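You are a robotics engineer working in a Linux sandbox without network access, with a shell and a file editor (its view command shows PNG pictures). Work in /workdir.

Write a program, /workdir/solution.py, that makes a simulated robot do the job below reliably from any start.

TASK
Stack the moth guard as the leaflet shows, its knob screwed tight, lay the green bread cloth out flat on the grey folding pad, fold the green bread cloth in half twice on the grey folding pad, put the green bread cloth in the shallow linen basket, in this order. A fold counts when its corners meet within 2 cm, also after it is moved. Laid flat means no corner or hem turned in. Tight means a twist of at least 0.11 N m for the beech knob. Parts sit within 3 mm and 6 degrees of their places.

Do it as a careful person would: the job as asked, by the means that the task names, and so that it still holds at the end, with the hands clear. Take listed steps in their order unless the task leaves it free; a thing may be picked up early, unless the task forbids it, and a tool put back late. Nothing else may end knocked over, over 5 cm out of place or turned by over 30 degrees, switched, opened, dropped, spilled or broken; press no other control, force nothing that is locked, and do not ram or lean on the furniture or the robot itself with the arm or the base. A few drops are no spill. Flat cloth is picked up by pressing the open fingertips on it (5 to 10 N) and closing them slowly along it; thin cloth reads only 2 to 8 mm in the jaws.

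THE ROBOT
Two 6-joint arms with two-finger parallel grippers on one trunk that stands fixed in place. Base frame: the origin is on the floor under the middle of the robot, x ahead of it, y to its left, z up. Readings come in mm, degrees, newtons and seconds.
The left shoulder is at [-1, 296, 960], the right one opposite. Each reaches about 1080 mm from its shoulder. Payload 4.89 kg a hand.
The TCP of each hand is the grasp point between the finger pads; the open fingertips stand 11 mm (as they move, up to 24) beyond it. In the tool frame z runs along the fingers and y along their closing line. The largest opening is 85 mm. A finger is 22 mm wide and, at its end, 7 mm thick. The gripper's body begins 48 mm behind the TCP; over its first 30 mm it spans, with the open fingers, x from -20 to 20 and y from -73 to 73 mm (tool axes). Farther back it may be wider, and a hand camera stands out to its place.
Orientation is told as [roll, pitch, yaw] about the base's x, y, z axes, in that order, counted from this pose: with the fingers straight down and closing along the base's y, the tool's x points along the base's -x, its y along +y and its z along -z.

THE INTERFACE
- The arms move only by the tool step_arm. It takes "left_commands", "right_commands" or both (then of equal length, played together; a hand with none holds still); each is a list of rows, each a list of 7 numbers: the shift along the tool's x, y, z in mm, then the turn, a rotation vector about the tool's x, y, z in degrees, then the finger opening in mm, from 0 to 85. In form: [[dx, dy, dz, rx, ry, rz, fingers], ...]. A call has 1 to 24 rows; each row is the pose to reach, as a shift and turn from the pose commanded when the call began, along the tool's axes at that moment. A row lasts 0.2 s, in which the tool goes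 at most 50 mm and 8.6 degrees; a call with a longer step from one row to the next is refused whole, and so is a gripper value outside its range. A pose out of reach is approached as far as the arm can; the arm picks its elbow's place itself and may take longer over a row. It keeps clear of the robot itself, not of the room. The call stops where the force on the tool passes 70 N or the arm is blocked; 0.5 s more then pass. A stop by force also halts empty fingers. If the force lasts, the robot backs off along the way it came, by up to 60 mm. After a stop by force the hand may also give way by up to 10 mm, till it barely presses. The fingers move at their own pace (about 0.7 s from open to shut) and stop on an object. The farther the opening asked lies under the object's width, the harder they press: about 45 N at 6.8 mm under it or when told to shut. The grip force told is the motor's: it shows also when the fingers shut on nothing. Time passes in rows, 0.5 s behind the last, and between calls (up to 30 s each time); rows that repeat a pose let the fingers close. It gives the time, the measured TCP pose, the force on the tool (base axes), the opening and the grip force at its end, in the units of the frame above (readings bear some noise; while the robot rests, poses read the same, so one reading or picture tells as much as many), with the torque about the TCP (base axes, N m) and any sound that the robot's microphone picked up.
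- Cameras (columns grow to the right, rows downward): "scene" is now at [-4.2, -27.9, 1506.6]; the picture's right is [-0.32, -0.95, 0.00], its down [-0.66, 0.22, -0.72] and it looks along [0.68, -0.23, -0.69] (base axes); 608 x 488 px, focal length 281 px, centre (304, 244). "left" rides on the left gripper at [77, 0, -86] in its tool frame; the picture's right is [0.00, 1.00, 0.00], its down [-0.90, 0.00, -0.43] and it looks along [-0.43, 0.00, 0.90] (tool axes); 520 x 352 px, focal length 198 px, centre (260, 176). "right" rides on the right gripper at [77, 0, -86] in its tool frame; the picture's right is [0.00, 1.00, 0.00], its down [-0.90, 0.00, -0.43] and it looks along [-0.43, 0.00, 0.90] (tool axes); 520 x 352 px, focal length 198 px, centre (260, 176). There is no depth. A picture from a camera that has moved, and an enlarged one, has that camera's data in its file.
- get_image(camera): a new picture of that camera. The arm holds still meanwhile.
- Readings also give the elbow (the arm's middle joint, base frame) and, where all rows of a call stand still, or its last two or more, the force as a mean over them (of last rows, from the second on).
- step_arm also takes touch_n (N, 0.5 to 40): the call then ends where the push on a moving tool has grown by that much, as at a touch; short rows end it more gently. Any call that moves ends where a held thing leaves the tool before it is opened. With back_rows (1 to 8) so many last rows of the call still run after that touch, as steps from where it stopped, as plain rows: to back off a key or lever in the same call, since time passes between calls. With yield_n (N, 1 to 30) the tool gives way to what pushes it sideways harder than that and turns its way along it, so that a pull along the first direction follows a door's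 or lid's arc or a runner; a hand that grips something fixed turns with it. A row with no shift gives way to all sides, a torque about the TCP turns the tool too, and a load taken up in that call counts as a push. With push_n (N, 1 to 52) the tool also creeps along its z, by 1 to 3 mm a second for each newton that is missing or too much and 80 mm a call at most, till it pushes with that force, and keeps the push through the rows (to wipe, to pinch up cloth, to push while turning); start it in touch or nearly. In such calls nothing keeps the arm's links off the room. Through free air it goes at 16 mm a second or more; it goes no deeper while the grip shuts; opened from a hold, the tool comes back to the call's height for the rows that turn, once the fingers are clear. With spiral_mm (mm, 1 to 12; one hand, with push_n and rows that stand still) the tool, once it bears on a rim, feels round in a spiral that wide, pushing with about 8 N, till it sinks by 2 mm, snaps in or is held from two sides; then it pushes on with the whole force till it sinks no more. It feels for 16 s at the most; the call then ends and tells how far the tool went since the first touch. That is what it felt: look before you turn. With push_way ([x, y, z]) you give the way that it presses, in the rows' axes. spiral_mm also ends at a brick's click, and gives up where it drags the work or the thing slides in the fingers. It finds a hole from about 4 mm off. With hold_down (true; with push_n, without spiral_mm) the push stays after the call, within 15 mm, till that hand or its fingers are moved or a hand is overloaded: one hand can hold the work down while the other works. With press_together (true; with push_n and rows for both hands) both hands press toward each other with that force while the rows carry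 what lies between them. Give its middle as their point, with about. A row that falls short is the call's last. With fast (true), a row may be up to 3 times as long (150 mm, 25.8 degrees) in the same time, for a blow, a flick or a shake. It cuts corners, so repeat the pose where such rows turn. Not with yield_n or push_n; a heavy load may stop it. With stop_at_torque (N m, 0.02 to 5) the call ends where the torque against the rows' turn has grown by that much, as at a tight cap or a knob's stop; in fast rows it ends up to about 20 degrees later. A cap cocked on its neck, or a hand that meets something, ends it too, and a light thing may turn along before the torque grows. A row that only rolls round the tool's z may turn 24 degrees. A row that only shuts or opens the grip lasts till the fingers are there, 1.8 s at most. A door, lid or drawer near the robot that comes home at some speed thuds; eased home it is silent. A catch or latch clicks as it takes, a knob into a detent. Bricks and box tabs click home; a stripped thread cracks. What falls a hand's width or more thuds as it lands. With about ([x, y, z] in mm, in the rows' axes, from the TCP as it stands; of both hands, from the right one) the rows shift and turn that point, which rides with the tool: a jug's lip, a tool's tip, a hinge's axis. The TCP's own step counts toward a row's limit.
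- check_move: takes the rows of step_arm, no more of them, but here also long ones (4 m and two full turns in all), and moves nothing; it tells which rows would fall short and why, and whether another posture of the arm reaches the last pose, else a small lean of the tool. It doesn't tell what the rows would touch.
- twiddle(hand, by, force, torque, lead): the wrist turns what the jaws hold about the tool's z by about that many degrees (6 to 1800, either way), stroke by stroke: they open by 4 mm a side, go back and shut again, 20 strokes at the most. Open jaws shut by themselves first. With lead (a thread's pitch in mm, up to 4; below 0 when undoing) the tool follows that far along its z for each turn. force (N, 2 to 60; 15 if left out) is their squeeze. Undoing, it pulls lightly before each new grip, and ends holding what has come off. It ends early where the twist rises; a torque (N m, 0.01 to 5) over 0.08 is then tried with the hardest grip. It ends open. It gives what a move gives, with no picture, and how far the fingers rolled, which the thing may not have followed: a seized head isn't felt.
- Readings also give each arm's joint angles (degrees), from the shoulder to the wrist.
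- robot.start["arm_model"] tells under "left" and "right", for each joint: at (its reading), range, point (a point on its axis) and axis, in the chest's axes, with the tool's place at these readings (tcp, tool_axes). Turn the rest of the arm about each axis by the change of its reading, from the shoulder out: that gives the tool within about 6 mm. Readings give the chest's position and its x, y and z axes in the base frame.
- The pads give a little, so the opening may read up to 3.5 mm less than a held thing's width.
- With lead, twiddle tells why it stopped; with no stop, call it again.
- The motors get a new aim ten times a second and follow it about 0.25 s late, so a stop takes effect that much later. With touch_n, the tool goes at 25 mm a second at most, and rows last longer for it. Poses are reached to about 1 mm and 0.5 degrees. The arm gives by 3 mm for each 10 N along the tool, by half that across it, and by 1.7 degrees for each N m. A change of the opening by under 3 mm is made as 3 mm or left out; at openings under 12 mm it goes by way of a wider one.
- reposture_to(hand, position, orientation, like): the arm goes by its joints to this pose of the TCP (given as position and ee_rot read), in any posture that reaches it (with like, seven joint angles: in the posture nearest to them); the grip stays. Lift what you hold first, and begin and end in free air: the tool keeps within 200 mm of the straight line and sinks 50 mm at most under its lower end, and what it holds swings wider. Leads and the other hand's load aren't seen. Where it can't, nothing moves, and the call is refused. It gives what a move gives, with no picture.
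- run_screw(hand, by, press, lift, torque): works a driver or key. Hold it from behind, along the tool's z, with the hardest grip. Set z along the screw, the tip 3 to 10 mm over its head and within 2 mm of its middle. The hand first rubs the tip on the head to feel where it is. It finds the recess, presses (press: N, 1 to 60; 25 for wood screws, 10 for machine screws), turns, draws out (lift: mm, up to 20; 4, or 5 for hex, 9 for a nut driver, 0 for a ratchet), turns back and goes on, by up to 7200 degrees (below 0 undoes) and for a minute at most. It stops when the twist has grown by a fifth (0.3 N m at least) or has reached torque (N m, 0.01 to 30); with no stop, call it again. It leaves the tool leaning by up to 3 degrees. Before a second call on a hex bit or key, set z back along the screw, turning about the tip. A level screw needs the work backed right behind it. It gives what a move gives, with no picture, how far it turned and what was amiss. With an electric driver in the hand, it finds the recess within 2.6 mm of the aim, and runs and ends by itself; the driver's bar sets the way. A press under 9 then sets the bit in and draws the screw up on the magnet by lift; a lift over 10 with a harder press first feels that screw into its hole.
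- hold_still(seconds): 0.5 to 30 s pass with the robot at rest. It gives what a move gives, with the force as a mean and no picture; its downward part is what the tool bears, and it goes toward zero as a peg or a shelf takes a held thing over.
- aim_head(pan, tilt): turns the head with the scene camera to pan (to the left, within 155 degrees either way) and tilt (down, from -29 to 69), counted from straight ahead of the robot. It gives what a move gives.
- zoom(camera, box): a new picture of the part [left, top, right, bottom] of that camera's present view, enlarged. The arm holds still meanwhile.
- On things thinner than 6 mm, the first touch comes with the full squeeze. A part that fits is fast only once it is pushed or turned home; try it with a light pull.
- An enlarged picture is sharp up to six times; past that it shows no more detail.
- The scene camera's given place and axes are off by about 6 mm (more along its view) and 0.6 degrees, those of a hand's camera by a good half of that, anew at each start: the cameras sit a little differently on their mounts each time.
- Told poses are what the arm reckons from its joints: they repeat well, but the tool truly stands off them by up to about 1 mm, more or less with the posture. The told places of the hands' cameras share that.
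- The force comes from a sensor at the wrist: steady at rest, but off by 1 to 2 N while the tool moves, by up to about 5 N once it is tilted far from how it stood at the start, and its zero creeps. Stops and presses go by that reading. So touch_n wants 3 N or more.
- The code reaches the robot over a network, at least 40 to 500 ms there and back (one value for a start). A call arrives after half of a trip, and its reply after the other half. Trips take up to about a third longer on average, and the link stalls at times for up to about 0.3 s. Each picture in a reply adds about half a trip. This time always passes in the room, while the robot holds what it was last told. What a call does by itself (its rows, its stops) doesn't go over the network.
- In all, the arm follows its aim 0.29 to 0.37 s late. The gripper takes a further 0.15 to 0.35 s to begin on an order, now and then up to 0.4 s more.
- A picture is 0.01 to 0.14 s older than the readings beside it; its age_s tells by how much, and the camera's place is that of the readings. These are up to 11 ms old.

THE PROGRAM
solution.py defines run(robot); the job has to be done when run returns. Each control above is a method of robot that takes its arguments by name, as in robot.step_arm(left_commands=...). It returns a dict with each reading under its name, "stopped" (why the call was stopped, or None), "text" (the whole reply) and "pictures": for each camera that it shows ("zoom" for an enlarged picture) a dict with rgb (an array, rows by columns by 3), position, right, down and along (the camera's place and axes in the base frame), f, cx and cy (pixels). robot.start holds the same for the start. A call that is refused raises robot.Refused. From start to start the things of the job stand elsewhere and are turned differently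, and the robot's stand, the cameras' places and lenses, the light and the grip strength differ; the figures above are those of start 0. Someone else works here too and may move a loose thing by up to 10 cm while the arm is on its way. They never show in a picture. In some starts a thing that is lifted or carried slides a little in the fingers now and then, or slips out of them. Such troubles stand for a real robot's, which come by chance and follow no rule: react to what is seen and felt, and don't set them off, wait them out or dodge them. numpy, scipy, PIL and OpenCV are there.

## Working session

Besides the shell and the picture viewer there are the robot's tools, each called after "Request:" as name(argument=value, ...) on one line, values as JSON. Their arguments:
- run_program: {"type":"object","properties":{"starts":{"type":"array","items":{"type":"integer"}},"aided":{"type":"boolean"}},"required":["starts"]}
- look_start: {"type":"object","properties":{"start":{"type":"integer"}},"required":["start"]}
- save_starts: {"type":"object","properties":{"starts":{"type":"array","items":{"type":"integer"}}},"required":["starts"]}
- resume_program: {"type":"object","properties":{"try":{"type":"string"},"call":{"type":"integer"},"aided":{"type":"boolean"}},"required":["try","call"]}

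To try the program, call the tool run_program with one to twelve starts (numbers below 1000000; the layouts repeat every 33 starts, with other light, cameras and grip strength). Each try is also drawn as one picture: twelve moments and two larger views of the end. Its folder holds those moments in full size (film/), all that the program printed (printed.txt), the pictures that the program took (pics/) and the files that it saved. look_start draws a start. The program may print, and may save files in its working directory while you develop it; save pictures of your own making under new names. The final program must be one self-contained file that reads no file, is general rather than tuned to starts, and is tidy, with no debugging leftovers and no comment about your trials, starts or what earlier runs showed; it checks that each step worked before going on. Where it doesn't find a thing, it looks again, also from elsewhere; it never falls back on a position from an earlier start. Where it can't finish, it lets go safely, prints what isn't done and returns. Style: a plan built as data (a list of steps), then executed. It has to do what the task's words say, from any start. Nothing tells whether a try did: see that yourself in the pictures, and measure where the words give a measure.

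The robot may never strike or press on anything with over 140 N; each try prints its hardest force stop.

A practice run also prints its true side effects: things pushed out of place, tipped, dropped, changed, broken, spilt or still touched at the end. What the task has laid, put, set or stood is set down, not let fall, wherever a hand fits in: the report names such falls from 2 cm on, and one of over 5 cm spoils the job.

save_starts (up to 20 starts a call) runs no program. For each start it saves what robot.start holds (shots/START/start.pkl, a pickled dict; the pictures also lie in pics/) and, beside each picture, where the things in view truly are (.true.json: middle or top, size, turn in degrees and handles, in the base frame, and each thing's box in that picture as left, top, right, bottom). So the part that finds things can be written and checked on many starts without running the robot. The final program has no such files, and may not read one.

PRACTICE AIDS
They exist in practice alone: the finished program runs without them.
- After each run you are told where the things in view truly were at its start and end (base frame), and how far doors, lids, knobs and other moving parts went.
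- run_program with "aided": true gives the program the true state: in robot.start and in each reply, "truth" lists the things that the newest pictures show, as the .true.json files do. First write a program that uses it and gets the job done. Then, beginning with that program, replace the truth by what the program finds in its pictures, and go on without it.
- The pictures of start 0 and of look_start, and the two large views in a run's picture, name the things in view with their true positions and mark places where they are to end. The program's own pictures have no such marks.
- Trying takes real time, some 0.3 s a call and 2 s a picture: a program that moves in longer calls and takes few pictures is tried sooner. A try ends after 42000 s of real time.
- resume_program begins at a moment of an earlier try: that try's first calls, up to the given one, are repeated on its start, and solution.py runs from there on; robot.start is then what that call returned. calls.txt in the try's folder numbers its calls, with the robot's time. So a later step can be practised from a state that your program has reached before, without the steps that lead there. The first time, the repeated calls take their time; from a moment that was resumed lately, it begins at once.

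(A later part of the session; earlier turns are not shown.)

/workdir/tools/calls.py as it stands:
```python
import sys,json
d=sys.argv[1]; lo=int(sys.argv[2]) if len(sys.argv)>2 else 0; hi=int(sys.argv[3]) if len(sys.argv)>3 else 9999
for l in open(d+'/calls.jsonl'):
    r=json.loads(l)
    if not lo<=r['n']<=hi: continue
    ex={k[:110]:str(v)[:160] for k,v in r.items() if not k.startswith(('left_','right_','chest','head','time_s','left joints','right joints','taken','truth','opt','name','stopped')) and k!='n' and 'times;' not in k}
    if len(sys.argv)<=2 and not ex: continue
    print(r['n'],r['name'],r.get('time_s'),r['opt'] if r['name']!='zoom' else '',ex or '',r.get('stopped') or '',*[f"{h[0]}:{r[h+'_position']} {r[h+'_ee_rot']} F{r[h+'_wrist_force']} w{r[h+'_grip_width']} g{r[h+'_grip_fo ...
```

```bash
cd /workdir; cat src/f_cloth.py
```

```text
# ---------------------------------------------------------------- the cloth

class Cloth:
    """Handles the cloth. Hands are placed by their tips; a hand's yaw is the way in which the cloth leaves it."""

    TIP = 20.0
    OVERHANG = 16.0
    GAP = 3.5
    INSET = 14.0

    def __init__(self, room):
        self.room, self.body = room, room.body
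        self.side = 358.0
        self.splay = {"left": 45, "right": 45}
        self.lean = {"left": 48, "right": 48}
        self.edge = None
        self.idle = 0.0

    def tip(self, hand):
        p, axes = self.body.aim[hand]
        return p + self.TIP * axes[:, 2]

    def span(self):
        return norm(self.tip("left") - self.tip("right"))

    def holds(self, hand):
        return self.body.opening[hand] == 0 and self.body.width(hand) > 1.0

    def check_hold(self, *hands):
        if not all(map(self.holds, hands)):
            raise Miss("the cloth has slipped from the jaws")

    def stance(self, hand, tip, yaw, opening=30):
        """The least leaning pose that brings a hand's tip to a place, and how easy it is."""
        radial, options = bearing(tip - self.body.reach[hand].base), []
        for lean in range(0, 73, 4):
            for aside in (0, 20, -20, 40) if lean else (0,):
                axes = tool_axes(yaw, lean, radial + aside)
                pose = tip - self.TIP * axes[:, 2], axes
                options.append((pose, self.room.ease(hand, [pose], opening)))
                if options[-1][1] > 6:
                    return options[-1]
        return max(options, key=lambda option: option[1])

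    def carry(self, *stops, **options):
        """Moves through stops that map hands to (tip, yaw)."""
        ways = {hand: [(*self.stance(hand, *stop[hand])[0], None) for stop in stops] for hand in stops[0]}
        return self.body.travel(ways, **options)

    def abreast(self, middle, span, yaw):
        """A stop with both hands side by side, facing a bearing."""
        return {hand: (middle + side * span / 2 * heading(yaw + 90), yaw - side * self.splay[hand])
                for hand, side in SIDES.items()}

    def lip(self, hand, place, opening=0, yaw=None, lean=None):
        """The row that puts the lower fingertip at a place, with one finger above the other and the camera outward."""
        yaw = self.edge.yaw if yaw is None else yaw
        axes = tool_axes(yaw - 90 * SIDES[hand], self.lean[hand] if lean is None else lean, yaw)
        return place + axes @ [0, SIDES[hand] * opening / 2, -finger_length(opening)], axes, opening

    def feel_edge(self):
        """Finds the table's near edge with both hands, and how far they can lean there."""
        room, body, pad, points = self.room, self.body, self.room.pad, []
        for hand, side in SIDES.items():
            def row(x, z):
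                return self.lip(hand, pad.at(x, 140 * side, z), 60, pad.yaw, 42)
            for x in -pad.half - np.array([38, 70, 100]):
                room.hop(hand, *row(x, 12))
                if not body.go(hand, *row(x, -10), touch_n=4, pace=4)["stopped"]:
                    break
            if not body.go(hand, *row(x + 48, -10), touch_n=3, pace=2)["stopped"]:
                raise Miss("the table's edge is not beside the pad")
            points.append(at_height(pad.at(0, 140 * side) + body.pose(hand)[0] - row(0, 0)[0], room.z))
            body.go(hand, body.aim[hand][0] - 15 * pad.x)
        self.edge = Frame(np.mean(points, 0), bearing(points[0] - points[1]) - 90)
        room.park(*HANDS)
        if abs(self.edge.yaw - pad.yaw) > 2.5:
            raise Miss("the table's edge does not run along the pad")
        for hand, side in SIDES.items():
            for self.lean[hand] in (48, 45, 42, 39, 36, 32):
                way = [self.lip(hand, self.edge.at(x, y * side, z), opening)
                       for y in (65 + 65 * side, 190) for x, z, opening in ((-44, 250, 0), (-44, 10, 0), (-38, -26, 70))]
                if body.reaches(hand, room.over(hand, *way[0]) + way):
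                    break

    def overview(self):
        """The cloth's outline; it is looked for on the pad first and then to both sides."""
        room = self.room
        for y in (0, -330, 200):
            outline = Outline(room.sweep(room.pad.at(0, y)), room.pad.at(0, y, 2))
            if outline.area > 8000:
                return outline
        raise Miss("the cloth is not in sight")

    def setting(self, hand, place, yaw, opening, shift=0.0):
        """The least leaning pose that sets the fingertips on the table and can slide them, and how easy it is."""
        options = []
        for lean in sorted(range(-40, 41, 8), key=abs):
            axes = tool_axes(yaw, lean)
            p = at_height(place, self.room.z) - axes @ [11 * np.sign(lean), 0, finger_length(opening)]
            options.append(((p, axes), min(4, self.room.ease(hand, [(p, axes), (p + shift, axes)], opening))))
        return max(options, key=lambda option: option[1])

    def hover(self, places, opening, shift=0.0):
        """Brings open fingertips over the cloth; places maps hands to (place, yaw)."""
        poses = {hand: self.setting(hand, *places[hand], opening, shift)[0] for hand in places}
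        self.body.travel({hand: self.room.over(hand, p + 24 * UP, axes, opening) for hand, (p, axes) in poses.items()})

    def press(self, *hands):
        """Sets the hovering fingertips on the cloth, noting first what the force sensors read in free air."""
        self.idle = max(-3.0, *(self.body.force(hand)[2] for hand in hands))
        for hand in hands:
            if not self.body.go(hand, self.body.aim[hand][0] - 40 * UP, touch_n=4, pace=4)["stopped"]:
                raise Miss("the fingers have missed the table")

    def glide(self, hands, pivot, *stops):
        """Slides and turns the cloth under the fingertips, so that a point of it passes stops (place, angle);
        then lifts them."""
        body, track = self.body, [(np.zeros(3), 0.0)]
        for place, angle in stops:
            shift, turned = track[-1]
            track += [(shift + min(1, 1.6 * t) * (at_height(place - pivot, 0) - shift), turned + t * (angle - turned))
                      for t in np.linspace(0, 1, 2 + int(abs(angle - turned) / 7.5))[1:]]
        ways = {h: [(pivot + shift + turn(UP, angle) @ (body.aim[h][0] - pivot), turn(UP, angle) @ body.aim[h][1], None)
                    for shift, angle in track[1:]] for h in hands}
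        body.travel(ways, pace=14, push_n=4 + self.idle, push_way=(-UP @ body.aim[hands[-1]][1]).tolist())
        with suppress(Slip):
            body.travel({h: [(body.aim[h][0] + 40 * UP, None, None)] for h in hands})

    def swivel(self, middle, angle, place, rest):
        """Turns the cloth about its middle at a place, and slides it on to where it is to rest."""
        self.hover({"right": (middle, self.edge.yaw - 90 * round(angle / 240))}, 85)
        self.press("right")
        self.glide(["right"], middle, (place, angle), (rest, angle))

    def sight_end(self, hands, left, right):
        """Where the cloth's two near corners lie. One that is hidden is taken to be as far off as the other."""
        pictures, yaw, errors = [self.body.look(h) for h in hands], bearing(left - right) - 90, []
        for picture, corner, side in ((pictures[0], left, 1), (pictures[-1], right, -1)):
            with suppress(Miss):
                errors.append(near_corner(picture, corner, yaw, side) - corner)
        return (left + errors[0], right + errors[-1]) if errors else (left, right)

    def offer(self, left, right, y, overhang=OVERHANG):
        """Slides the end between two corners out over the table's edge; gives the width of that end."""
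        end, width = Frame((left + right) / 2, bearing(left - right) - 90), norm(left - right)
        wide = width > 0.75 * self.side
        across = {h: side * (width / 2 - 52) for h, side in SIDES.items()} if wide else {"right": 0}
        self.hover({h: (end.at(58, a), end.yaw) for h, a in across.items()}, 60 if wide else 85)
        left, right = self.sight_end(across, left, right)
        self.press(*across)
        self.glide(list(across), (left + right) / 2, (self.edge.at(-overhang, y), self.edge.yaw + 90 - bearing(left - right)))
        return norm(left - right)

    def clamp(self, across, wiping, overhang=OVERHANG):
        """Scoops the overhang up with the lower fingers and shuts the jaws on it; across maps hands to places.
        Wiping hands first run outward along the hem with their jaws ajar, which opens a corner that is bent."""
        room, body, edge, gap = self.room, self.body, self.edge, self.GAP

        def row(hand, x, z, opening, inward=24):
            return self.lip(hand, edge.at(-x, across[hand] - SIDES[hand] * inward * (hand in wiping), z), opening)
        under = [(overhang + 16, -22, 70), (overhang, -30, 70), (gap, -30, 70)]
        body.travel({h: room.over(h, *row(h, overhang + 16, 25, 70), height=110) + [row(h, *stop) for stop in under]
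                     for h in across})
        rise = [(gap, -23, 62), (gap + 2, -18, 56), (gap + 4, -14, 50), (gap + 4, -8, 42), (gap + 1, -2, 34), (gap, 2, 26), (2, 3, 17)]
        wipe = (24, 24, 24, 19, 14, 9, 4)
        with suppress(Slip):
            body.travel({h: [row(h, *stop) for stop in rise] + [row(h, 1, 3, 9 * (h in wiping), inward) for inward in wipe]
                         for h in across})
        body.travel({h: [row(h, 1, 3, 9 * (h in wiping), 0), row(h, 1, 3, 0, 0)] for h in across}, pace=5)
        self.check_hold(*across)
        self.splay = {h: 90 for h in HANDS}

    def release(self, *hands):
        body = self.body
        body.travel({h: [(None, None, 56), (body.aim[h][0] + 70 * UP - 30 * body.aim[h][1][:, 2], None, None)]
                     for h in hands}, pace=20)

    def let_go(self):
        """Puts the cloth down on the pad if a hand may hold it, and takes both hands away."""
        room, body, pad = self.room, self.body, self.room.pad
        shut = [h for h in HANDS if body.opening[h] == 0 and body.width(h) < 20]
        for hand in HANDS:
            if hand not in shut:
                if pad.local(self.tip(hand))[0] < 25 - pad.half and self.tip(hand)[2] < room.z + 50:
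                    body.go(hand, body.aim[hand][0] - 35 * pad.x + 8 * UP)
                room.park(hand)
        if any(self.tip(h)[2] > room.z + 25 or pad.local(self.tip(h))[0] < -200 for h in shut):
            span = np.clip(self.span(), 160, 220) * (len(shut) - 1)
            body.travel({h: [(body.aim[h][0] + 150 * (self.tip(h)[2] < room.z + 150) * UP, None, None)] for h in shut})
            stops = [self.abreast(pad.at(x, 20, z), span, pad.yaw) for x, z in ((-150, 500), (-70, 450), (-50, 300), (-70, 40))]
            self.carry(*({h: stop[h] for h in shut} for stop in stops), pace=30)
        if shut:
            self.release(*shut)
            room.park(*HANDS)


class Spreader(Cloth):
    """Lays the cloth out flat: it finds corners by letting it hang, and lays it down from two of them."""

    BLUNT = 8.5

    def grab_heap(self, outline):
        """The right hand takes the cloth wherever it is thickest."""
        room, body = self.room, self.body
        depth = ndimage.distance_transform_edt(outline.mask & (self.edge.local(outline.plan.xy)[..., 0] > 0))
        inner = outline.plan.xy[depth > 0.8 * depth.max()]
        grips = [self.stance("right", at_height(random.choice(inner), room.z + 5), random.uniform(-30, 60), 60)
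                 for _ in range(8)]
        p, axes = max(grips, key=lambda grip: min(grip[1], 6) - grip[0][1][2, 2])[0]
        room.hop("right", p + 90 * UP, axes, 56)
        body.travel({"right": [(p + z * UP, None, None) for z in range(44, -16, -4)]}, touch_n=3)
        body.go("right", opening=0, push_n=5)
        self.check_hold("right")
        body.go("right", body.reach["right"].nearest(p + 200 * UP, axes))

    def sight_lowest(self, taker, holder, yaw):
        """The lowest tip of the hanging cloth, seen from three sides once it is so low that the table is behind it."""
        room, body = self.room, self.body
        aim = at_height(self.tip(holder), room.z + 240)
        for _ in range(4):
            self.check_hold(holder)
            pictures = []
            for turned in (-33, 33, 0):
                room.hop(taker, aim + 95 * UP - 175 * heading(yaw + turned), tool_axes(yaw + turned, 52), 85, height=0)
                pictures.append(body.look(taker, aim, 135))
            tip = lowest_tip(pictures, self.tip(holder), room.z + 60)
            above = 90 if tip is None else tip[2] - aim[2]
            if -75 < above < 15:
                return tip
            place = self.tip(holder) - (above + 35) * UP
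            if place[2] < room.z + 300:
                break
            self.carry({holder: (place, -45 * SIDES[holder])})
        raise Miss("the cloth does not hang from the hand")

    def take_lowest(self, taker, holder, height=640):
        """One hand lifts the cloth and the other takes its lowest point; where that eludes it, it aims nearer the middle."""
        room, body = self.room, self.body
        place = room.pad.at(-110, 40, height)
        yaw = bearing(place - body.reach[taker].base) - 8 * SIDES[taker]
        self.carry({holder: (place, -45 * SIDES[holder])})
        for bite, depth, inward in ((14, 9, 0), (24, 4, 0.4), (36, 0, 0.8)):
            tip = self.sight_lowest(taker, holder, yaw)
            goal = tip + bite * UP + inward * at_height(place - tip, 0)
            axes = max((tool_axes(yaw + turned, lean) for turned in (0, 15, -15) for lean in (74, 62)), key=lambda a: min(
                6, room.ease(taker, [(goal - back * a[:, 2] - 34 * UP, a) for back in (4, 80)], 70)))
            grip = goal - depth * axes[:, 2]
            nearer = body.reach[taker].nearest(grip, axes, 8) - grip
            if norm(nearer) > 1:
                body.go(holder, body.aim[holder][0] + nearer, pace=12)
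            below = grip + nearer - 34 * UP
            body.travel({taker: [(below - 70 * axes[:, 2], axes, 70), (below, None, None),
                                 (below + 34 * UP, None, None), (None, None, None), (None, None, 0)]}, pace=30)
            if self.holds(taker):
                self.splay[taker] = 70
                return
            body.travel({taker: [(None, None, 70), (below, None, None), (below - 70 * axes[:, 2], None, None)]})
        raise Miss("the lowest corner of the cloth eludes the jaws")

    def hand_over(self, holder):
        """Both hands come level and one lets go."""
        room, body = self.room, self.body
        self.carry(self.abreast(room.pad.at(-110, 40 + 50 * SIDES[holder], 560), min(self.span() - 15, 220), room.pad.yaw))
        body.go(holder, opening=85)
        room.park(holder)

    def stretch(self, start, yaw, length):
        """Lifts the cloth by both grips, ready to be laid from a place, and draws it taut between them."""
        middle = start - 0.45 * length * heading(yaw) + (length + 70) * UP
        span = min(self.span() - 25, 380)
        self.carry(self.abreast(middle, span, wrap(yaw, 180)), pace=32)
        self.check_hold(*HANDS)
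        self.carry(self.abreast(middle, min(span + 200, 1.45 * self.side), wrap(yaw, 180)), pace=4.5, touch_n=3)
        self.check_hold(*HANDS)

    def lay(self, start, yaw, length, way, slack=0):
        """Lowers the stretched cloth from a place and draws it a way along the pad, so that it trails toward a bearing.
        It sinks slowly at first, so that its corners are swept back. Near the table the right hand comes inward by some slack."""
        span, facing, stops = self.span() - 10, wrap(yaw, 180), []
        curve = [(-0.03, 1.2), (0, 1.05), (0.2, 0.97), (0.42, 0.85), (0.62, 0.69), (0.79, 0.48), (0.9, 0.28)]
        for x, z in [*(np.array(curve) * [way, length]), (way, 10)]:
            inward = slack * (z < 70)
            middle = start - x * heading(yaw) + z * UP + inward / 2 * heading(facing + 90)
            stops.append(self.abreast(middle, span - inward, facing))
        self.carry(*stops, pace=32)
        self.check_hold(*HANDS)

    def corner_toward(self, outline, way):
        """The outline's corner that juts out farthest toward a bearing: its tip and the way inward."""
        tip = outline.rim[np.argmax(outline.rim @ heading(way)[:2])]
        for corner in outline.corners:
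            if norm(corner.tip - tip) < 25:
                return at_height(corner.tip, self.room.z), bearing(corner.inward)
        near = outline.plan.xy[outline.mask & (np.linalg.norm(outline.plan.xy - tip, axis=-1) < 45)]
        return at_height(tip, self.room.z), bearing(near.mean(0) - tip)

    def pinch(self, tip, inward):
        """The right hand takes a corner: one finger stands beside its hem, and the other pushes the cloth against it."""
        body = self.body
        for opening, inset, beyond in ((38, 15, 3), (50, 22, 3), (44, 48, 0), (50, 72, -8)):
            place = tip + inset * heading(inward + 45) + (opening / 2 - beyond) * heading(inward - 45)
            self.hover({"right": (place, inward + 45)}, opening)
            self.press("right")
            p, axes = body.aim["right"]
            with suppress(Slip):
                body.play({"right": [(p, axes, opening), (p, axes, 0)]}, push_n=8 + self.idle, push_way=(-UP @ axes).tolist())
                body.go("right", p + 12 * UP, pace=4)
                if body.width("right") > 1.4:
                    self.splay["right"] = 90
                    return
            body.go("right", p + 12 * UP, opening=30)
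        raise Miss("a corner of the cloth eludes the jaws")

    def take_diagonal(self):
        """The hands take the lowest point in turn until they hold opposite corners."""
        for _ in range(3):
            for taker, holder in (HANDS[::-1], HANDS):
                self.hand_over(taker)
                self.take_lowest(taker, holder)
            if self.span() > 1.05 * self.side:
                return

    def pick_up(self, outline):
        """Gets opposite corners into the hands. Of the corners that lie open, it begins with the one across from
        the worst; if there is none, it begins anywhere."""
        quad = Quad(outline, self.edge.yaw)
        worst = quad.corners[np.argmax(quad.blunt), :2]
        corners = [corner for corner in outline.corners if self.edge.local(corner.tip)[0] > 12 and min(corner.length.values()) > 80
                   and self.setting("right", corner.tip, bearing(corner.inward) + 45, 40)[1] > 0]
        if corners:
            corner = max(corners, key=lambda c: norm(c.tip - worst))
            self.pinch(at_height(corner.tip, self.room.z), bearing(corner.inward))
            self.body.go("right", at_height(outline.middle, self.room.z + 330) - 90 * self.edge.x, tool_axes(45))
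            self.take_lowest("left", "right")
        else:
            self.grab_heap(outline)
            self.take_lowest("left", "right", 450)
        if self.span() < 1.05 * self.side:
            self.take_diagonal()

    def take_neighbours(self):
        """Gets two neighbouring corners into the hands, by way of a triangle laid down from two opposite ones."""
        yaw = self.room.pad.yaw + 215
        start = self.room.pad.at(-30, 0) + 232 * heading(yaw)
        self.stretch(start, yaw, 0.7 * self.side)
        self.lay(start, yaw, 0.59 * self.side, 240, slack=80)
        self.release("right")
        outline = self.overview()
        offsets = outline.rim - self.tip("left")[:2]
        apart = np.linalg.norm(offsets, axis=1)
        angles = np.degrees(np.arctan2(offsets[:, 1], offsets[:, 0]))
        self.pinch(*self.corner_toward(outline, angles[apart > 0.6 * apart.max()].min() - 35))
        self.splay["left"] = 0

    def unfurl(self):
        """Turns the left wrist to and fro, so that a hem that hangs turned in swings out."""
        middle, span = (self.tip("left") + self.tip("right")) / 2, self.span()
        for self.splay["left"], slack in ((90, 0), (0, 8), (-45, 13), (0, 2)):
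            self.carry(self.abreast(middle, span - slack, self.edge.yaw))

    def spread(self):
        """Once the cloth hangs open, lays it down with its held hem over the table's edge, where that falls open."""
        pad, edge = self.room.pad, self.edge
        start = pad.at(70, -10)
        for _ in range(5):
            self.stretch(start, edge.yaw, self.side - 20)
            tips = [self.tip(h) for h in HANDS]
            length = sheet_length(self.body.look("scene", np.mean(tips, 0) - 200 * UP, 300), *tips)
            if length:
                if self.splay["left"] == 0:
                    self.unfurl()
                self.lay(start, edge.yaw, length, edge.local(start)[0] + max(74, length - 255))
                return self.release("right")
            self.take_diagonal()
            self.take_neighbours()
        raise Miss("the cloth does not hang open")

    def draw_back(self, outline):
        """Draws the part that hangs over the table's edge up onto the pad. The left hand lets go once the right
        one has the cloth under its fingers."""
        body, edge, quad = self.body, self.edge, Quad(outline, self.edge.yaw)
        places = edge.local(outline.plan.xy)
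        inner = places[ndimage.distance_transform_edt(outline.mask & (places[..., 0] > 0)) > 42]
        if not len(inner):
            raise Miss("too little of the cloth lies on the table")
        askew = wrap(bearing(quad.corners[3] - quad.corners[2]) - 90 - edge.yaw)
        hem, length = quad.corners[2:].mean(0), quad.sides[2]
        if abs(askew) > 35 or abs(length / self.side - 1) > 0.07:
            askew, hem, length = 0, edge.at(inner[:, 0].max() + 42, (inner[:, 1].min() + inner[:, 1].max()) / 2), self.side
        goal = edge.at(np.clip(edge.local(hem)[0] + 14, length + 20, length + 30), -10)
        place = edge.at(*inner[np.argmin(np.linalg.norm(inner - edge.local(hem), axis=1))])
        self.hover({"right": (place, edge.yaw + askew)}, 70, at_height(goal - hem, 0))
        self.press("right")
        if body.opening["left"] == 0:
            touching = body.aim["right"][0]
            body.go("right", touching - 4 * UP)
            self.release("left")
            self.room.park("left")
            with suppress(Slip):
                body.go("right", touching)
        self.glide(["right"], hem, (goal, -askew))

    def smooth(self, tip, outward):
        """Wipes a corner that stands up outward and presses it down."""
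        self.hover({"right": (tip - 44 * outward, wrap(bearing(outward), 180))}, 0, 38 * outward)
        self.press("right")
        p = self.body.pose("right")[0]
        self.body.travel({"right": [(p + x * outward + z * UP, None, None) for x, z in ((0, 3), (38, 3), (38, -3), (38, 24))]},
                         pace=7)

    def bluntness(self, outline):
        """How much of its most blunt corner is missing, if the cloth is spread out; otherwise infinity."""
        quad = Quad(outline, self.edge.yaw)
        spread = (quad.sides.min() > 0.88 * self.side and np.ptp(quad.sides) < 24 and quad.skew < 18
                  and np.abs(quad.tips - quad.corners).max() < 24 and quad.ragged < 20 and min(quad.hems) > 0.6)
        return quad.blunt.max() if spread else math.inf

    def take_hem(self, outline):
        """Takes the corners of the near hem; tells whether that lies straight enough for it."""
        edge = self.edge
        for left, right in permutations([at_height(corner.tip, self.room.z) for corner in outline.corners], 2):
            if (abs(norm(left - right) / self.side - 1) < 0.06 and abs(wrap(bearing(left - right) - 90 - edge.yaw)) < 25
                    and edge.local(left)[0] < edge.local(outline.middle)[0] - 70):
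                half = self.offer(left, right, -15) / 2 - self.INSET
                self.clamp({h: side * half - 15 for h, side in SIDES.items()}, HANDS)
                self.body.travel({h: [(self.body.aim[h][0] + 90 * UP + 20 * edge.x, None, None)] for h in HANDS}, pace=24)
                return True
        return False

    def flatten(self):
        """Spreads the cloth until it lies flat. A corner that stands up is smoothed. For one that is turned in,
        the cloth is first laid anew, since pressing would set the crease."""
        edge = self.edge
        self.room.posts.pop("cloth", None)
        lays = relays = draws = wipes = 0
        while True:
            outline = self.overview()
            overhangs = edge.local(outline.rim)[:, 0].min() < 2
            if self.body.opening["left"] == 0 or overhangs and draws < 2:
                draws += 1
                self.draw_back(outline)
                continue
            bluntness = math.inf if overhangs else self.bluntness(outline)
            if bluntness < (6, 7, self.BLUNT)[wipes]:
                return
            if bluntness < (20 if relays else 11.5, 11.5, 0)[wipes]:
                wipes += 1
                quad = Quad(outline, edge.yaw)
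                for tip in quad.tips[quad.blunt > 6]:
                    self.smooth(tip, unit(tip - quad.middle))
                continue
            if lays == 4:
                raise Miss("the cloth does not come to lie flat")
            relays += 1
            if relays > 1 or not self.take_hem(outline):
                relays = 0
                self.pick_up(outline)
                self.take_neighbours()
            self.spread()
            lays, draws, wipes = lays + 1, 0, 0
```

```bash
cd /workdir; cat tools/trace.py tools/foldstat.py; python3 tools/trace.py 060_890:372-402
```

```text
import sys,re; sys.path.insert(0,'tools')
from lib import *
g=load('a_base.py'); globals().update(g)
# trace.py run:lo-hi ... corners and hand tips in the edge frame
for a in sys.argv[1:]:
    r,w=a.split(':'); d='runs/'+r.replace('_','_start'); ns=[n for x in w.split(',') for n in range(int(x.split('-')[0]),int(x.split('-')[-1])+1)]
    l=open(d+'/state.txt').readlines()[-1]; m=re.search(r"'edge':_fr\(np.array\((\[.*?\])\),([-\d.e]+)",l); E=Frame(np.array(eval(m[1])),float(m[2])); print(a,re.search(r"'lean':(\{.*?\})",l)[1])
    f=lambda p:','.join(f'{v:.0f}' for v in (*E.local(p),p[2]-E.centre[2]))
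    for l in open(d+'/calls.jsonl'):
        r=json.loads(l)
        if r['n'] in ns:
            t=[t for t in r.get('truth') or [] if 'own_corners' in t]; o=[]
            for h in HANDS:
                ax=Rotation.from_euler('xyz',r[h+'_ee_rot'],degrees=True).as_matrix()@FINGERS_DOWN if h+'_ee_rot' in r else None
                if ax is not None: o.append(f"{h[0].upper()} {f(np.array(r[h+'_position'])+24*ax[:,2])} w{r[h+'_grip_width']:.1f}")
            print(r['n'],*o,'|',*([f(np.array(c)) for c in t[0]['own_corners']] if t else []))
import sys,re; sys.path.insert(0,'tools')
from lib import *
g=load('a_base.py'); globals().update(g)
# per fold: lean, overhang in jaws, top minus bottom (x,y) per side
np.set_printoptions(linewidth=200)
f=lambda v:','.join(f'{x:.0f}' for x in np.atleast_1d(v))
out={1:[],2:[]}
for d in sorted(sum((glob.glob(f'runs/{a}_*') for a in sys.argv[1:]),[])):
    l=open(d+'/state.txt').readlines()[-1]; m=re.search(r"'edge':_fr\(np.array\((\[.*?\])\),([-\d.e]+)",l)
    if not m: continue
    E=Frame(np.array(eval(m[1])),float(m[2])); lean=eval(re.search(r"'lean':(\{.*?\})",l)[1])
    R={r['n']:r for r in map(json.loads,open(d+'/calls.jsonl'))}
    def C(n):
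        c=np.array([t for t in R[n]['truth'] if 'own_corners' in t][0]['own_corners']); return np.c_[E.local(c),c[:,2]-E.centre[2]]
    def H(n,h):
        ax=Rotation.from_euler('xyz',R[n][h+'_ee_rot'],degrees=True).as_matrix()@FINGERS_DOWN; p=np.array(R[n][h+'_position'])+24*ax[:,2]; return np.r_[E.local(p),p[2]-E.centre[2]]
    n0=None
    for l in open(d+'/log.txt'):
        if '.clamp' in l: n0=int(l.split('|')[1]) if ',' in l else None
        if 'FOLD' in l and n0 and 15<int(l.split('|')[1])-n0<20:
            n=int(l.split('|')[1]); k=int(l.split('FOLD')[1].split()[0])//2; a,b,c,e=C(n0-2),C(n0+2),C(n-6),C(n)
            top=np.argsort(a[:,0])[:2]; bot=np.argsort(a[:,0])[2:]; s=f'{d[-3:]}:{n} '
            ov=lambda i,h:norm((b[i]-H(n0+2,h))[[0,2]])
            if k==1:
                top=top[np.argsort(-a[top,1])]; bot=bot[np.argsort(-a[bot,1])]
                for i,j,h in zip(top,bot,HANDS): s+=f'| {h[0]} l{lean[h]} o{-a[i,0]:.0f}>{ov(i,h):.0f} in{abs(b[i,1]-H(n0+2,h)[1]):.0f} hb{H(n-6,h)[0]-c[j,0]:.0f} ht{H(n-6,h)[0]-e[i,0]:.0f} E {f((e[i]-e[j])[:2])} '
            else:
                top=top[np.argsort(e[top,2])]; bot=bot[np.argsort(a[bot,2])]; h='right'
                s+=f'l{lean[h]} o{f(-a[top,0])}>{f([ov(i,h) for i in top])} trail {f((a[bot[1]]-a[bot[0]])[:2])}>{f((e[bot[1]]-e[bot[0]])[:2])} top {f((e[top[1]]-e[top[0]])[:2])} hb{f(H(n-6,h)[0]-c[bot,0])} ht{H(n-6,h)[0]-e[top,0].mean():.0f} E {f((e[top].mean(0)-e[bot].mean(0))[:2])} max {np.linalg.norm(e[:,None]-e,axis=-1).max():.0f}'
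            out[k].append(s); n0=None
for k in out: print('\n'.join(out[k])); print()
060_890:372-402 {'left':48,'right':48}
372 | 16,-61,6 8,-47,1 368,-41,1 377,-28,1
373 L -106,803,305 w85.1 R 238,1,357 w84.9 | 16,-61,6 8,-47,1 368,-41,1 377,-28,1
374 | 16,-61,6 8,-47,1 368,-41,1 377,-28,1
375 L -106,803,305 w85.1 R 64,36,11 w85.1 | 16,-61,6 8,-47,1 368,-41,1 377,-28,1
376 | 16,-61,6 8,-47,1 368,-41,1 377,-28,1
377 L -106,803,305 w85.1 R 64,36,-10 w85.1 | 16,-61,6 8,-47,1 368,-41,1 377,-28,1
378 L -106,803,305 w85.1 R 39,70,-11 w85.1 | -14,-24,7 -12,-9,-14 338,-37,1 348,-26,2
379 L -106,803,305 w85.1 R 38,70,27 w84.9 | -15,-24,7 -13,-9,-14 338,-37,1 348,-26,2
380 L -20,267,129 w69.9 R 19,42,87 w69.9 | -15,-24,7 -13,-9,-14 338,-37,1 348,-26,2
381 L 27,156,-9 w70.4 R 27,12,-12 w69.9 | -15,-24,7 -13,-9,-14 338,-37,1 348,-26,2
382 L -2,151,9 w3.2 R 2,-2,5 w14.7 | -8,-37,28 -12,-23,7 333,-28,1 343,-16,1
383 L 0,159,5 w2.8 R 0,-17,6 w3.2 | -19,-26,22 -24,-4,26 328,-31,1 338,-18,2
384 L 11,157,43 w2.8 R 10,-11,47 w2.3 | -9,-20,64 -14,1,68 327,-32,1 337,-19,2
385 L 10,161,49 w2.8 R 10,-17,49 w2.3 | -8,-26,66 -14,-5,70 327,-32,1 337,-19,2
386 L -39,160,265 w2.8 R -39,-16,265 w2.3 | -57,-25,282 -63,-3,286 -31,-24,-69 -23,-21,-72
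387 L 276,160,175 w2.8 R 276,-15,175 w2.3 | 257,-24,192 251,-3,196 53,-25,2 54,-26,1
388 L 109,162,72 w2.8 R 107,-15,73 w2.3 | 88,-23,90 83,-2,94 53,-25,2 54,-26,1
389 | 88,-23,90 83,-2,94 53,-25,2 54,-26,1
390 | 88,-23,90 83,-2,94 53,-25,2 54,-26,1
391 L 89,156,57 w2.8 R 89,-21,58 w2.3 | 71,-31,75 65,-8,79 53,-25,2 54,-26,1
392 | 71,-31,75 65,-8,79 53,-25,2 54,-26,1
393 | 71,-31,75 65,-8,79 53,-25,2 54,-26,1
394 L 74,156,12 w2.8 R 75,-21,13 w2.3 | 57,-31,30 51,-9,34 51,-23,3 53,-25,2
395 L 18,157,72 w29.9 R 19,-22,72 w30.4 | 46,-27,8 39,-8,1 53,-25,2 54,-26,1
396 L -103,802,309 w85.1 R 19,-21,72 w30.4 | 46,-27,8 39,-8,1 53,-25,2 54,-26,1
397 L -103,802,309 w85.1 R 202,5,329 w85.1 | 46,-27,8 39,-8,1 53,-25,2 54,-26,1
398 | 46,-27,8 39,-8,1 53,-25,2 54,-26,1
399 L -103,802,309 w85.1 R 239,5,358 w85.1 | 46,-27,8 39,-8,1 53,-25,2 54,-26,1
400 | 46,-27,8 39,-8,1 53,-25,2 54,-26,1
401 L -103,802,309 w85.1 R 193,-442,329 w85.1 | 46,-27,8 39,-8,1 53,-25,2 54,-26,1
402 | 46,-27,8 39,-8,1 53,-25,2 54,-26,1
```

```bash
cd /workdir; cat tools/gtr.py; python3 tools/calls.py runs/060_start889 195 212
```

```text
import sys,json,numpy as np
# gtr.py run lo hi name : print calls where the nearest thing of that name to the left hand changes
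d='runs/'+sys.argv[1].replace('_','_start'); lo,hi=int(sys.argv[2]),int(sys.argv[3]); last=None
f=lambda v:','.join(f'{x:.0f}' for x in np.atleast_1d(v))
for l in open(d+'/calls.jsonl'):
    r=json.loads(l)
    if lo<=r['n']<=hi and 'left_position' in r:
        T=[t for t in r.get('truth') or [] if sys.argv[4] in t['name']]
        if T:
            t=min(T,key=lambda t:np.linalg.norm(np.subtract(t['centre'],r['left_position']))); s=np.r_[t['centre'],t['tilt']]
            if last is None or np.abs(s-last).max()>2 or len(sys.argv)>5: print(r['n'],'L',f(r['left_position']),f(r['left_ee_rot']),'w%.1f'%r['left_grip_width'],'F',f(r['left_wrist_force']),'|',f(s[:3]),'t%.0f'%s[3])
            last=s
195 step_arm 374.6 {'touch_n': 4}  stopped in row 18 (left hand): the force on the tool changed by as much as was asked; the commanded pose now lies on the row's line, as far along as the tool got l:[792.3,53.0,878.8] [0.0,49.9,-164.9] F[-1.3,-0.1,1.0] w44.9 g22.5 r:[440.3,-480.0,1062.2] [0.2,0.1,0.0] F[-0.3,-0.9,0.1] w85.2 g0.0
196 step_arm 376.3 {}   l:[792.3,52.9,878.8] [0.0,49.9,-164.9] F[-1.3,-0.1,0.4] w70.7 g0.1 r:[440.3,-480.0,1062.2] [0.2,0.1,0.0] F[-0.2,-0.9,0.2] w85.2 g0.1
197 step_arm 377.2 {}   l:[768.6,47.1,900.0] [-0.1,50.0,-165.0] F[-1.1,0.7,-0.4] w70.7 g0.0 r:[440.5,-480.0,1062.1] [0.2,0.1,-0.1] F[-0.3,-0.6,-0.2] w85.2 g0.1
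198 step_arm 379.8 {}   l:[732.9,118.3,1090.5] [-0.1,6.3,-179.8] F[-0.2,-0.5,0.3] w85.2 g0.1 r:[440.4,-479.9,1062.2] [0.2,0.1,0.0] F[-0.2,-0.9,-0.2] w85.2 g0.2
199 zoom None   
200 step_arm 383.3 {}   l:[606.7,207.3,821.6] [-0.4,50.3,-170.3] F[-1.6,0.3,0.3] w85.2 g0.2 r:[440.2,-480.1,1062.2] [0.2,0.1,0.0] F[0.2,-0.4,0.0] w85.2 g0.1
201 zoom None   
202 step_arm 387.4 {}   l:[606.4,209.2,957.5] [22.8,12.0,-103.7] F[-0.8,0.4,0.2] w68.3 g0.0 r:[440.2,-480.0,1062.3] [0.2,0.1,0.0] F[0.2,-0.7,-0.3] w85.2 g0.0
203 step_arm 390.9 {}   l:[607.2,211.2,811.9] [0.3,-0.1,-38.1] F[-0.1,-0.3,0.2] w68.3 g0.0 r:[440.2,-480.1,1062.2] [0.2,0.1,0.0] F[0.0,-0.7,-0.4] w85.2 g0.0
204 step_arm 392.2 {}   l:[607.0,211.9,786.6] [0.3,-0.1,-38.1] F[-0.2,0.0,0.5] w68.3 g0.0 r:[440.2,-480.0,1062.2] [0.2,0.1,0.0] F[-0.1,-0.4,-0.4] w85.2 g0.1
205 step_arm 393.9 {'touch_n': 4}   l:[606.8,212.1,762.3] [0.3,-0.1,-38.1] F[0.1,-0.1,0.3] w68.3 g0.1 r:[440.2,-480.0,1062.2] [0.2,0.1,0.0] F[-0.2,-0.2,-0.5] w85.2 g0.1
206 step_arm 395.9 {}   l:[606.7,212.1,762.7] [0.4,-0.1,-38.0] F[-0.3,0.3,3.0] w52.4 g23.2 r:[440.2,-480.0,1062.2] [0.2,0.1,0.0] F[-0.4,-0.1,-0.5] w85.2 g0.1
207 step_arm 397.6 {}  stopped in row 4 (left hand): the held thing left the tool; the commanded pose is now the measured one l:[606.7,211.3,909.9] [0.3,-0.1,-38.0] F[0.0,-0.1,0.0] w23.1 g1.6 r:[440.5,-479.9,1062.1] [0.2,0.1,0.0] F[-0.1,-0.6,-0.2] w85.2 g0.0
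208 step_arm 401.5 {} {'heard': 'thud'}  l:[898.1,216.8,785.2] [0.1,0.1,-43.6] F[-0.5,-0.3,0.2] w0.0 g11.7 r:[440.1,-480.1,1062.3] [0.2,0.1,0.0] F[-0.1,-1.0,0.2] w85.2 g0.0
209 step_arm 404.6 {'touch_n': 3}  stopped in row 12 (left hand): the force on the tool changed by as much as was asked; the commanded pose now lies on the row's line, as far along as the tool got l:[898.2,217.0,764.6] [0.1,0.1,-43.6] F[-0.1,-0.3,0.9] w0.0 g12.0 r:[440.3,-480.0,1062.2] [0.2,0.1,0.0] F[-0.1,-0.9,0.2] w85.2 g0.0
210 step_arm 406.1 {}   l:[898.3,217.0,764.9] [0.1,0.1,-43.6] F[0.0,0.0,1.5] w16.0 g0.0 r:[440.3,-480.0,1062.2] [0.2,0.1,0.0] F[-0.1,-0.7,0.1] w85.2 g0.1
211 step_arm 410.6 {}   l:[440.4,479.8,1061.3] [0.0,0.0,-0.2] F[0.1,-0.7,0.5] w84.8 g0.0 r:[440.2,-480.0,1062.2] [0.2,0.1,0.0] F[-0.4,-0.6,0.1] w85.2 g0.0
212 step_arm 414.9 {}   l:[763.7,69.4,1088.8] [-0.1,6.1,-120.0] F[-0.1,-0.5,-0.1] w84.8 g0.1 r:[440.3,-480.3,1062.1] [0.2,0.1,-0.1] F[-0.2,-0.7,-0.2] w85.2 g0.1
```

```bash
cd /workdir; python3 tools/foldstat.py 057 059; python3 tools/trace.py 060_911:400-425; cat tools/stow.py
```

```text
870:455 | l l48 o16>13 in14 hb18 ht19 E 1,-6 | r l48 o10>10 in14 hb32 ht14 E 18,-5 
871:429 | l l48 o15>12 in16 hb18 ht18 E -0,-5 | r l48 o10>15 in14 hb30 ht15 E 14,-8 
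872:389 | l l48 o14>11 in19 hb25 ht27 E -2,-4 | r l48 o15>15 in12 hb27 ht16 E 11,-8 
873:341 | l l48 o14>12 in16 hb25 ht27 E -2,-1 | r l48 o14>14 in16 hb23 ht23 E 1,1 
873:592 | l l48 o14>9 in20 hb26 ht24 E 3,1 | r l48 o14>14 in15 hb31 ht21 E 11,-0 
873:888 | l l48 o13>10 in18 hb27 ht25 E 2,2 | r l48 o11>15 in14 hb26 ht20 E 7,-0 
874:421 | l l48 o15>12 in16 hb25 ht33 E -8,-7 | r l48 o12>14 in13 hb27 ht17 E 10,-5 
874:673 | l l48 o13>11 in29 hb21 ht14 E 7,5 | r l48 o13>18 in10 hb25 ht23 E 2,4 
874:819 | l l48 o14>10 in16 hb27 ht25 E 2,-4 | r l48 o13>17 in12 hb28 ht20 E 8,-2 
876:419 | l l48 o14>11 in17 hb38 ht46 E -8,-4 | r l42 o13>14 in13 hb24 ht17 E 7,-8 
877:388 | l l48 o15>15 in12 hb8 ht18 E -9,-5 | r l45 o12>18 in13 hb24 ht19 E 6,-4 
878:361 | l l48 o14>12 in17 hb33 ht46 E -13,-11 | r l32 o13>16 in13 hb25 ht18 E 7,-8 
878:512 | l l48 o16>12 in22 hb27 ht34 E -6,-5 | r l32 o11>18 in11 hb25 ht20 E 5,-6 
878:719 | l l48 o15>11 in16 hb33 ht47 E -14,-11 | r l32 o14>17 in14 hb24 ht17 E 5,-10 
879:720 | l l48 o13>7 in23 hb33 ht36 E -5,-3 | r l48 o16>17 in12 hb27 ht18 E 9,-5 
879:901 | l l48 o13>11 in14 hb27 ht14 E 13,-4 | r l48 o16>16 in11 hb26 ht19 E 6,-2 
880:478 | l l48 o13>11 in16 hb19 ht24 E -5,-4 | r l48 o12>14 in13 hb27 ht18 E 10,-7 
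881:382 | l l48 o14>14 in17 hb26 ht30 E -3,-5 | r l48 o14>16 in14 hb25 ht20 E 5,-4 

870:493 l48 o18,10>19,14 trail 5,18>-2,13 top 9,0 hb26,28 ht21 E 6,-5 max 19
871:467 l48 o6,11>19,15 trail 8,16>1,4 top 7,-2 hb25,25 ht20 E 4,-1 max 11
872:427 l48 o10,12>19,17 trail 9,12>-0,2 top 6,-11 hb27,26 ht22 E 4,-3 max 14
873:379 l48 o17,17>17,19 trail -2,3>13,-17 top -1,-3 hb25,12 ht18 E 1,-14 max 25
873:926 l48 o11,16>17,19 trail -2,8>14,-10 top -4,2 hb26,11 ht18 E -0,-3 max 17
874:857 l48 o14,13>22,23 trail 2,10>5,-3 top 1,3 hb25,20 ht26 E -4,6 max 12
876:457 l42 o17,15>21,20 trail 7,5>0,-2 top 3,-6 hb28,26 ht23 E 4,-2 max 9
877:426 l45 o17,13>21,19 trail 4,8>3,-4 top 4,-6 hb27,23 ht21 E 4,-4 max 12
878:399 l32 o9,18>19,23 trail 8,7>-1,-1 top -12,14 hb29,30 ht25 E 5,-3 max 18
878:550 l32 o24,21>33,34 trail 6,5>8,-13 top 2,-5 hb30,23 ht33 E -7,-3 max 15
878:757 l32 o9,20>19,25 trail 8,5>-3,1 top -13,16 hb26,30 ht26 E 2,2 max 20
879:758 l48 o13,12>15,18 trail 5,8>16,-18 top -0,-5 hb25,9 ht15 E 2,-10 max 24
879:939 l48 o14,13>21,18 trail 3,7>3,1 top 6,-4 hb25,23 ht24 E 1,2 max 10
880:516 l48 o14,15>20,20 trail 6,10>10,-13 top -0,-1 hb25,15 ht20 E -0,-3 max 17
881:420 l48 o17,12>19,18 trail 3,5>2,-5 top 5,-6 hb26,23 ht21 E 3,-8 max 16

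060_911:400-425 {'left':48,'right':32}
400 | 45,-14,7 52,-22,9 48,-20,2 47,-19,3
401 L -183,794,307 w85.1 R 257,-430,326 w85.1 | 45,-14,7 52,-22,9 48,-20,2 47,-19,3
402 | 45,-14,7 52,-22,9 48,-20,2 47,-19,3
403 L -184,794,307 w85.1 R 197,4,330 w85.1 | 45,-14,7 52,-22,9 48,-20,2 47,-19,3
404 | 45,-14,7 52,-22,9 48,-20,2 47,-19,3
405 L -183,794,307 w85.1 R 235,5,357 w85.1 | 45,-14,7 52,-22,9 48,-20,2 47,-19,3
406 | 45,-14,7 52,-22,9 48,-20,2 47,-19,3
407 L -184,794,307 w85.1 R 137,74,11 w85.1 | 45,-14,7 52,-22,9 48,-20,2 47,-19,3
408 L -184,794,307 w85.1 R 137,74,-9 w85.1 | 45,-14,7 52,-21,9 48,-20,2 47,-19,3
409 L -184,794,307 w85.1 R 102,0,-10 w85.8 | -25,7,7 -26,-2,9 -27,2,-0 -27,3,1
410 L -183,794,307 w85.1 R 101,1,29 w85.1 | -26,8,7 -26,-2,9 -28,3,-0 -28,3,1
411 L -184,794,307 w85.1 R 34,0,86 w70.3 | -26,8,7 -26,-2,9 -28,3,-0 -28,3,1
412 L -184,794,307 w85.1 R 30,-0,-20 w70.3 | -25,8,13 -11,8,11 -22,2,1 -25,3,2
413 L -184,794,307 w85.1 R -0,0,7 w5.9 | -16,8,35 -11,9,27 -18,3,31 -18,3,34
414 L -184,794,307 w85.1 R -0,-0,6 w6.3 | -16,7,33 -10,9,25 -18,3,29 -17,3,32
415 L -183,794,307 w85.1 R 116,-46,295 w4.4 | 112,-38,325 114,-38,316 110,-42,324 111,-42,327
416 L -183,794,307 w85.1 R 173,-408,307 w4.4 | 169,-400,338 171,-400,329 166,-403,337 168,-404,340
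417 | 169,-399,338 171,-399,329 166,-403,337 168,-404,340
418 L -183,794,307 w85.1 R 268,-506,220 w4.4 | 271,-495,250 271,-498,241 266,-497,249 266,-498,252
419 L -184,794,307 w85.1 R 185,-402,70 w4.4 | 180,-381,94 183,-387,88 176,-383,91 175,-382,94
420 L -184,794,307 w85.1 R 157,-365,21 w4.4 | 154,-348,48 157,-353,41 150,-350,46 149,-350,49
421 L -183,794,307 w85.1 R 135,-337,80 w17.8 | 138,-324,11 146,-336,15 129,-322,6 129,-325,8
422 L -184,794,307 w85.1 R 245,-381,282 w85.1 | 138,-324,11 146,-336,15 129,-322,6 129,-325,8
423 | 138,-324,11 146,-336,15 129,-322,6 129,-325,8
424 L -183,794,307 w85.1 R -77,-159,307 w85.1 | 138,-324,11 146,-336,15 129,-322,6 129,-325,8
import sys,re,glob; sys.path.insert(0,'tools')
from lib import *
g=load('a_base.py'); globals().update(g)
# stow.py NNN... corners (sorted bottom to top) relative to the hand: along, across, z-above-table during the stow
for run in sys.argv[1:]:
  for d in sorted(glob.glob(f'runs/{run}_start*')):
    try: l=open(d+'/state.txt').readlines()[-1]; m=re.search(r"'edge':_fr\(np.array\((\[.*?\])\),([-\d.e]+)",l); E=Frame(np.array(eval(m[1])),float(m[2]))
    except Exception: continue
    R=[json.loads(l) for l in open(d+'/calls.jsonl')]; R=[r for r in R if 'right_ee_rot' in r and any('own_corners' in t for t in r.get('truth') or [])]
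    def st(r):
        ax=Rotation.from_euler('xyz',r['right_ee_rot'],degrees=True).as_matrix()@FINGERS_DOWN
        return np.array(r['right_position'])+24*ax[:,2],ax,np.array([t for t in r['truth'] if 'own_corners' in t][0]['own_corners'])
    for i in range(2,len(R)-11):
        p,ax,c=st(R[i]); q=st(R[i-2])[0]
        if E.local(p)[1]<-280 and R[i]['right_grip_width']<13 and abs(E.local(q)[0])<6 and q[2]-E.centre[2]<12:
            o=np.argsort(st(R[i-2])[2][:,2]); out=[]
            for k in (-2,0,2,4,6,8):
                p,ax,c=st(R[i+k]); F=Frame(p,bearing(-ax[:,0])-90); L=F.local(c[o])
                out.append('/'.join(f'{v:.0f}' for v in L[:,1])+(' x'+'/'.join(f'{v:.0f}' for v in L[:,0]) if k==0 else '')+(f' z{c[:,2].min()-E.centre[2]:.0f}' if k==2 else ''))
            sp=max(norm(a-b) for a in c for b in c)
            print(d[5:8],d[-3:],R[i-2]['n'],f"w{R[i]['right_grip_width']:.1f}",' | '.join(out),f'=> {sp:.0f}')
```

```bash
cd /workdir; python3 tools/gtr.py 060_889 200 216 ring all; python3 tools/calls.py runs/060_start890 380 385 | cut -c1-330; python3 tools/trace.py 060_889:398-416
```

```text
200 L 607,207,822 -0,50,-170 w85.2 F -2,0,0 | 606,210,745 t14
202 L 606,209,958 23,12,-104 w68.3 F -1,0,0 | 606,210,745 t14
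203 L 607,211,812 0,-0,-38 w68.3 F -0,-0,0 | 606,210,745 t14
204 L 607,212,787 0,-0,-38 w68.3 F -0,0,0 | 606,210,745 t14
205 L 607,212,762 0,-0,-38 w68.3 F 0,-0,0 | 606,210,745 t14
206 L 607,212,763 0,-0,-38 w52.4 F -0,0,3 | 607,211,745 t13
207 L 607,211,910 0,-0,-38 w23.1 F 0,-0,0 | 799,55,842 t0
208 L 898,217,785 0,0,-44 w0.0 F -0,-0,0 | 800,54,765 t0
209 L 898,217,765 0,0,-44 w0.0 F -0,-0,1 | 800,54,765 t0
210 L 898,217,765 0,0,-44 w16.0 F 0,0,2 | 800,54,765 t0
211 L 440,480,1061 0,0,-0 w84.8 F 0,-1,0 | 799,55,842 t0
212 L 764,69,1089 -0,6,-120 w84.8 F -0,-0,-0 | 799,55,842 t0
214 L 672,-184,1076 0,16,180 w84.8 F -1,-0,0 | 799,55,842 t0
216 L 873,235,1074 0,16,-150 w84.8 F -1,-0,0 | 799,55,842 t0
380 step_arm 784.8 {}   l:[535.3,-54.9,877.7] [40.3,-1.9,-74.2] F[0.7,0.4,-0.5] w69.9 g0.2 r:[590.0,-274.8,839.5] [-16.8,-17.1,49.2] F[-0.1,-0.2,-0.7] w69.9 g0.0
381 step_arm 788.3 {}   l:[584.6,-160.4,738.1] [47.9,-0.2,-87.0] F[0.4,0.7,-0.9] w70.4 g0.0 r:[591.0,-304.1,735.3] [-48.1,-0.1,92.8] F[0.5,0.3,-0.9] w69.9 g0.1
382 step_arm 791.8 {}   l:[555.6,-166.8,755.3] [48.6,-0.7,-87.5] F[1.2,-11.5,5.5] w3.2 g31.6 r:[566.8,-320.3,751.7] [-48.1,-0.5,93.5] F[-0.3,15.1,-0.3] w14.7 g19.8
383 step_arm 793.7 {}   l:[557.7,-159.2,751.7] [48.6,-0.1,-87.0] F[1.4,-1.5,11.7] w2.8 g32.4 r:[565.6,-334.4,752.2] [-48.9,0.3,92.0] F[2.1,0.7,5.2] w3.2 g32.2
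384 step_arm 794.8 {}   l:[568.7,-160.5,789.8] [46.8,0.8,-87.1] F[-0.5,0.7,-1.7] w2.8 g31.7 r:[575.5,-327.9,793.8] [-46.9,0.2,92.6] F[0.7,-0.2,-1.2] w2.3 g31.8
385 step_arm 798.4 {'touch_n': 3}  stopped in row 15 (right hand): the force on the tool changed by as much as was asked; the commanded pose now lies on the row's line, as far along as the tool got l:[567.1,-155.9,795.9] [47.8,-0.2,-87.3] F[-0.1,-0.3,-1.1] w2.8 g31.6 r:[575.7,-334.0,795.9] [-48.0,-0.2,92.7] F[0.4,1.7,-0.9] w2.3 
060_889:398-416 {'left':48,'right':48}
398 L -121,742,307 w85.2 R 51,77,-11 w85.7 | -10,-6,1 -0,-15,4 354,-24,3 343,-40,2
399 L -121,742,306 w85.2 R 50,77,27 w85.2 | -14,-5,-1 -5,-15,4 354,-24,3 343,-40,2
400 L -22,250,127 w70.0 R 25,48,87 w70.4 | -14,-5,-1 -5,-15,4 354,-24,3 343,-40,2
401 L 26,149,-12 w70.0 R 26,21,-12 w70.4 | -14,-5,-1 -5,-15,4 354,-24,3 343,-40,2
402 L -0,148,6 w2.7 R 1,1,5 w9.2 | -13,-7,14 -10,-16,12 351,-18,3 341,-33,2
403 L -1,148,5 w3.6 R -2,-3,4 w4.1 | -15,-7,14 -11,-16,12 351,-18,3 341,-34,2
404 L 10,148,45 w2.7 R 10,-3,49 w2.4 | -3,-8,60 -0,-16,58 351,-18,3 340,-34,2
405 L 10,149,46 w2.7 R 9,-4,48 w2.4 | -3,-9,59 -0,-17,57 351,-18,3 340,-34,2
406 L -39,148,267 w2.7 R -39,-4,268 w2.4 | -52,-8,279 -47,-16,277 -36,1,-84 -34,-5,-82
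407 L 274,149,176 w2.7 R 275,-4,176 w2.4 | 262,-8,188 266,-16,186 39,8,1 38,8,3
408 L 107,150,73 w2.7 R 106,-3,73 w2.4 | 93,-6,85 97,-15,82 38,8,1 37,8,3
409 | 93,-6,85 97,-15,82 38,8,1 37,8,3
410 | 93,-6,85 97,-15,82 38,8,1 37,8,3
411 L 87,180,58 w2.7 R 86,28,58 w2.4 | 74,24,69 78,14,67 38,8,1 37,8,3
412 | 74,24,69 78,14,67 38,8,1 37,8,3
413 | 74,24,69 78,15,67 38,8,1 37,8,3
414 L 74,181,13 w2.7 R 72,28,14 w2.7 | 60,24,25 64,16,23 27,13,1 26,13,3
415 L 17,181,73 w29.6 R 16,28,73 w29.9 | 33,35,5 33,29,10 27,13,1 26,13,3
416 L -123,742,306 w84.8 R 16,29,73 w29.9 | 33,35,5 33,29,10 27,13,1 26,13,3
```

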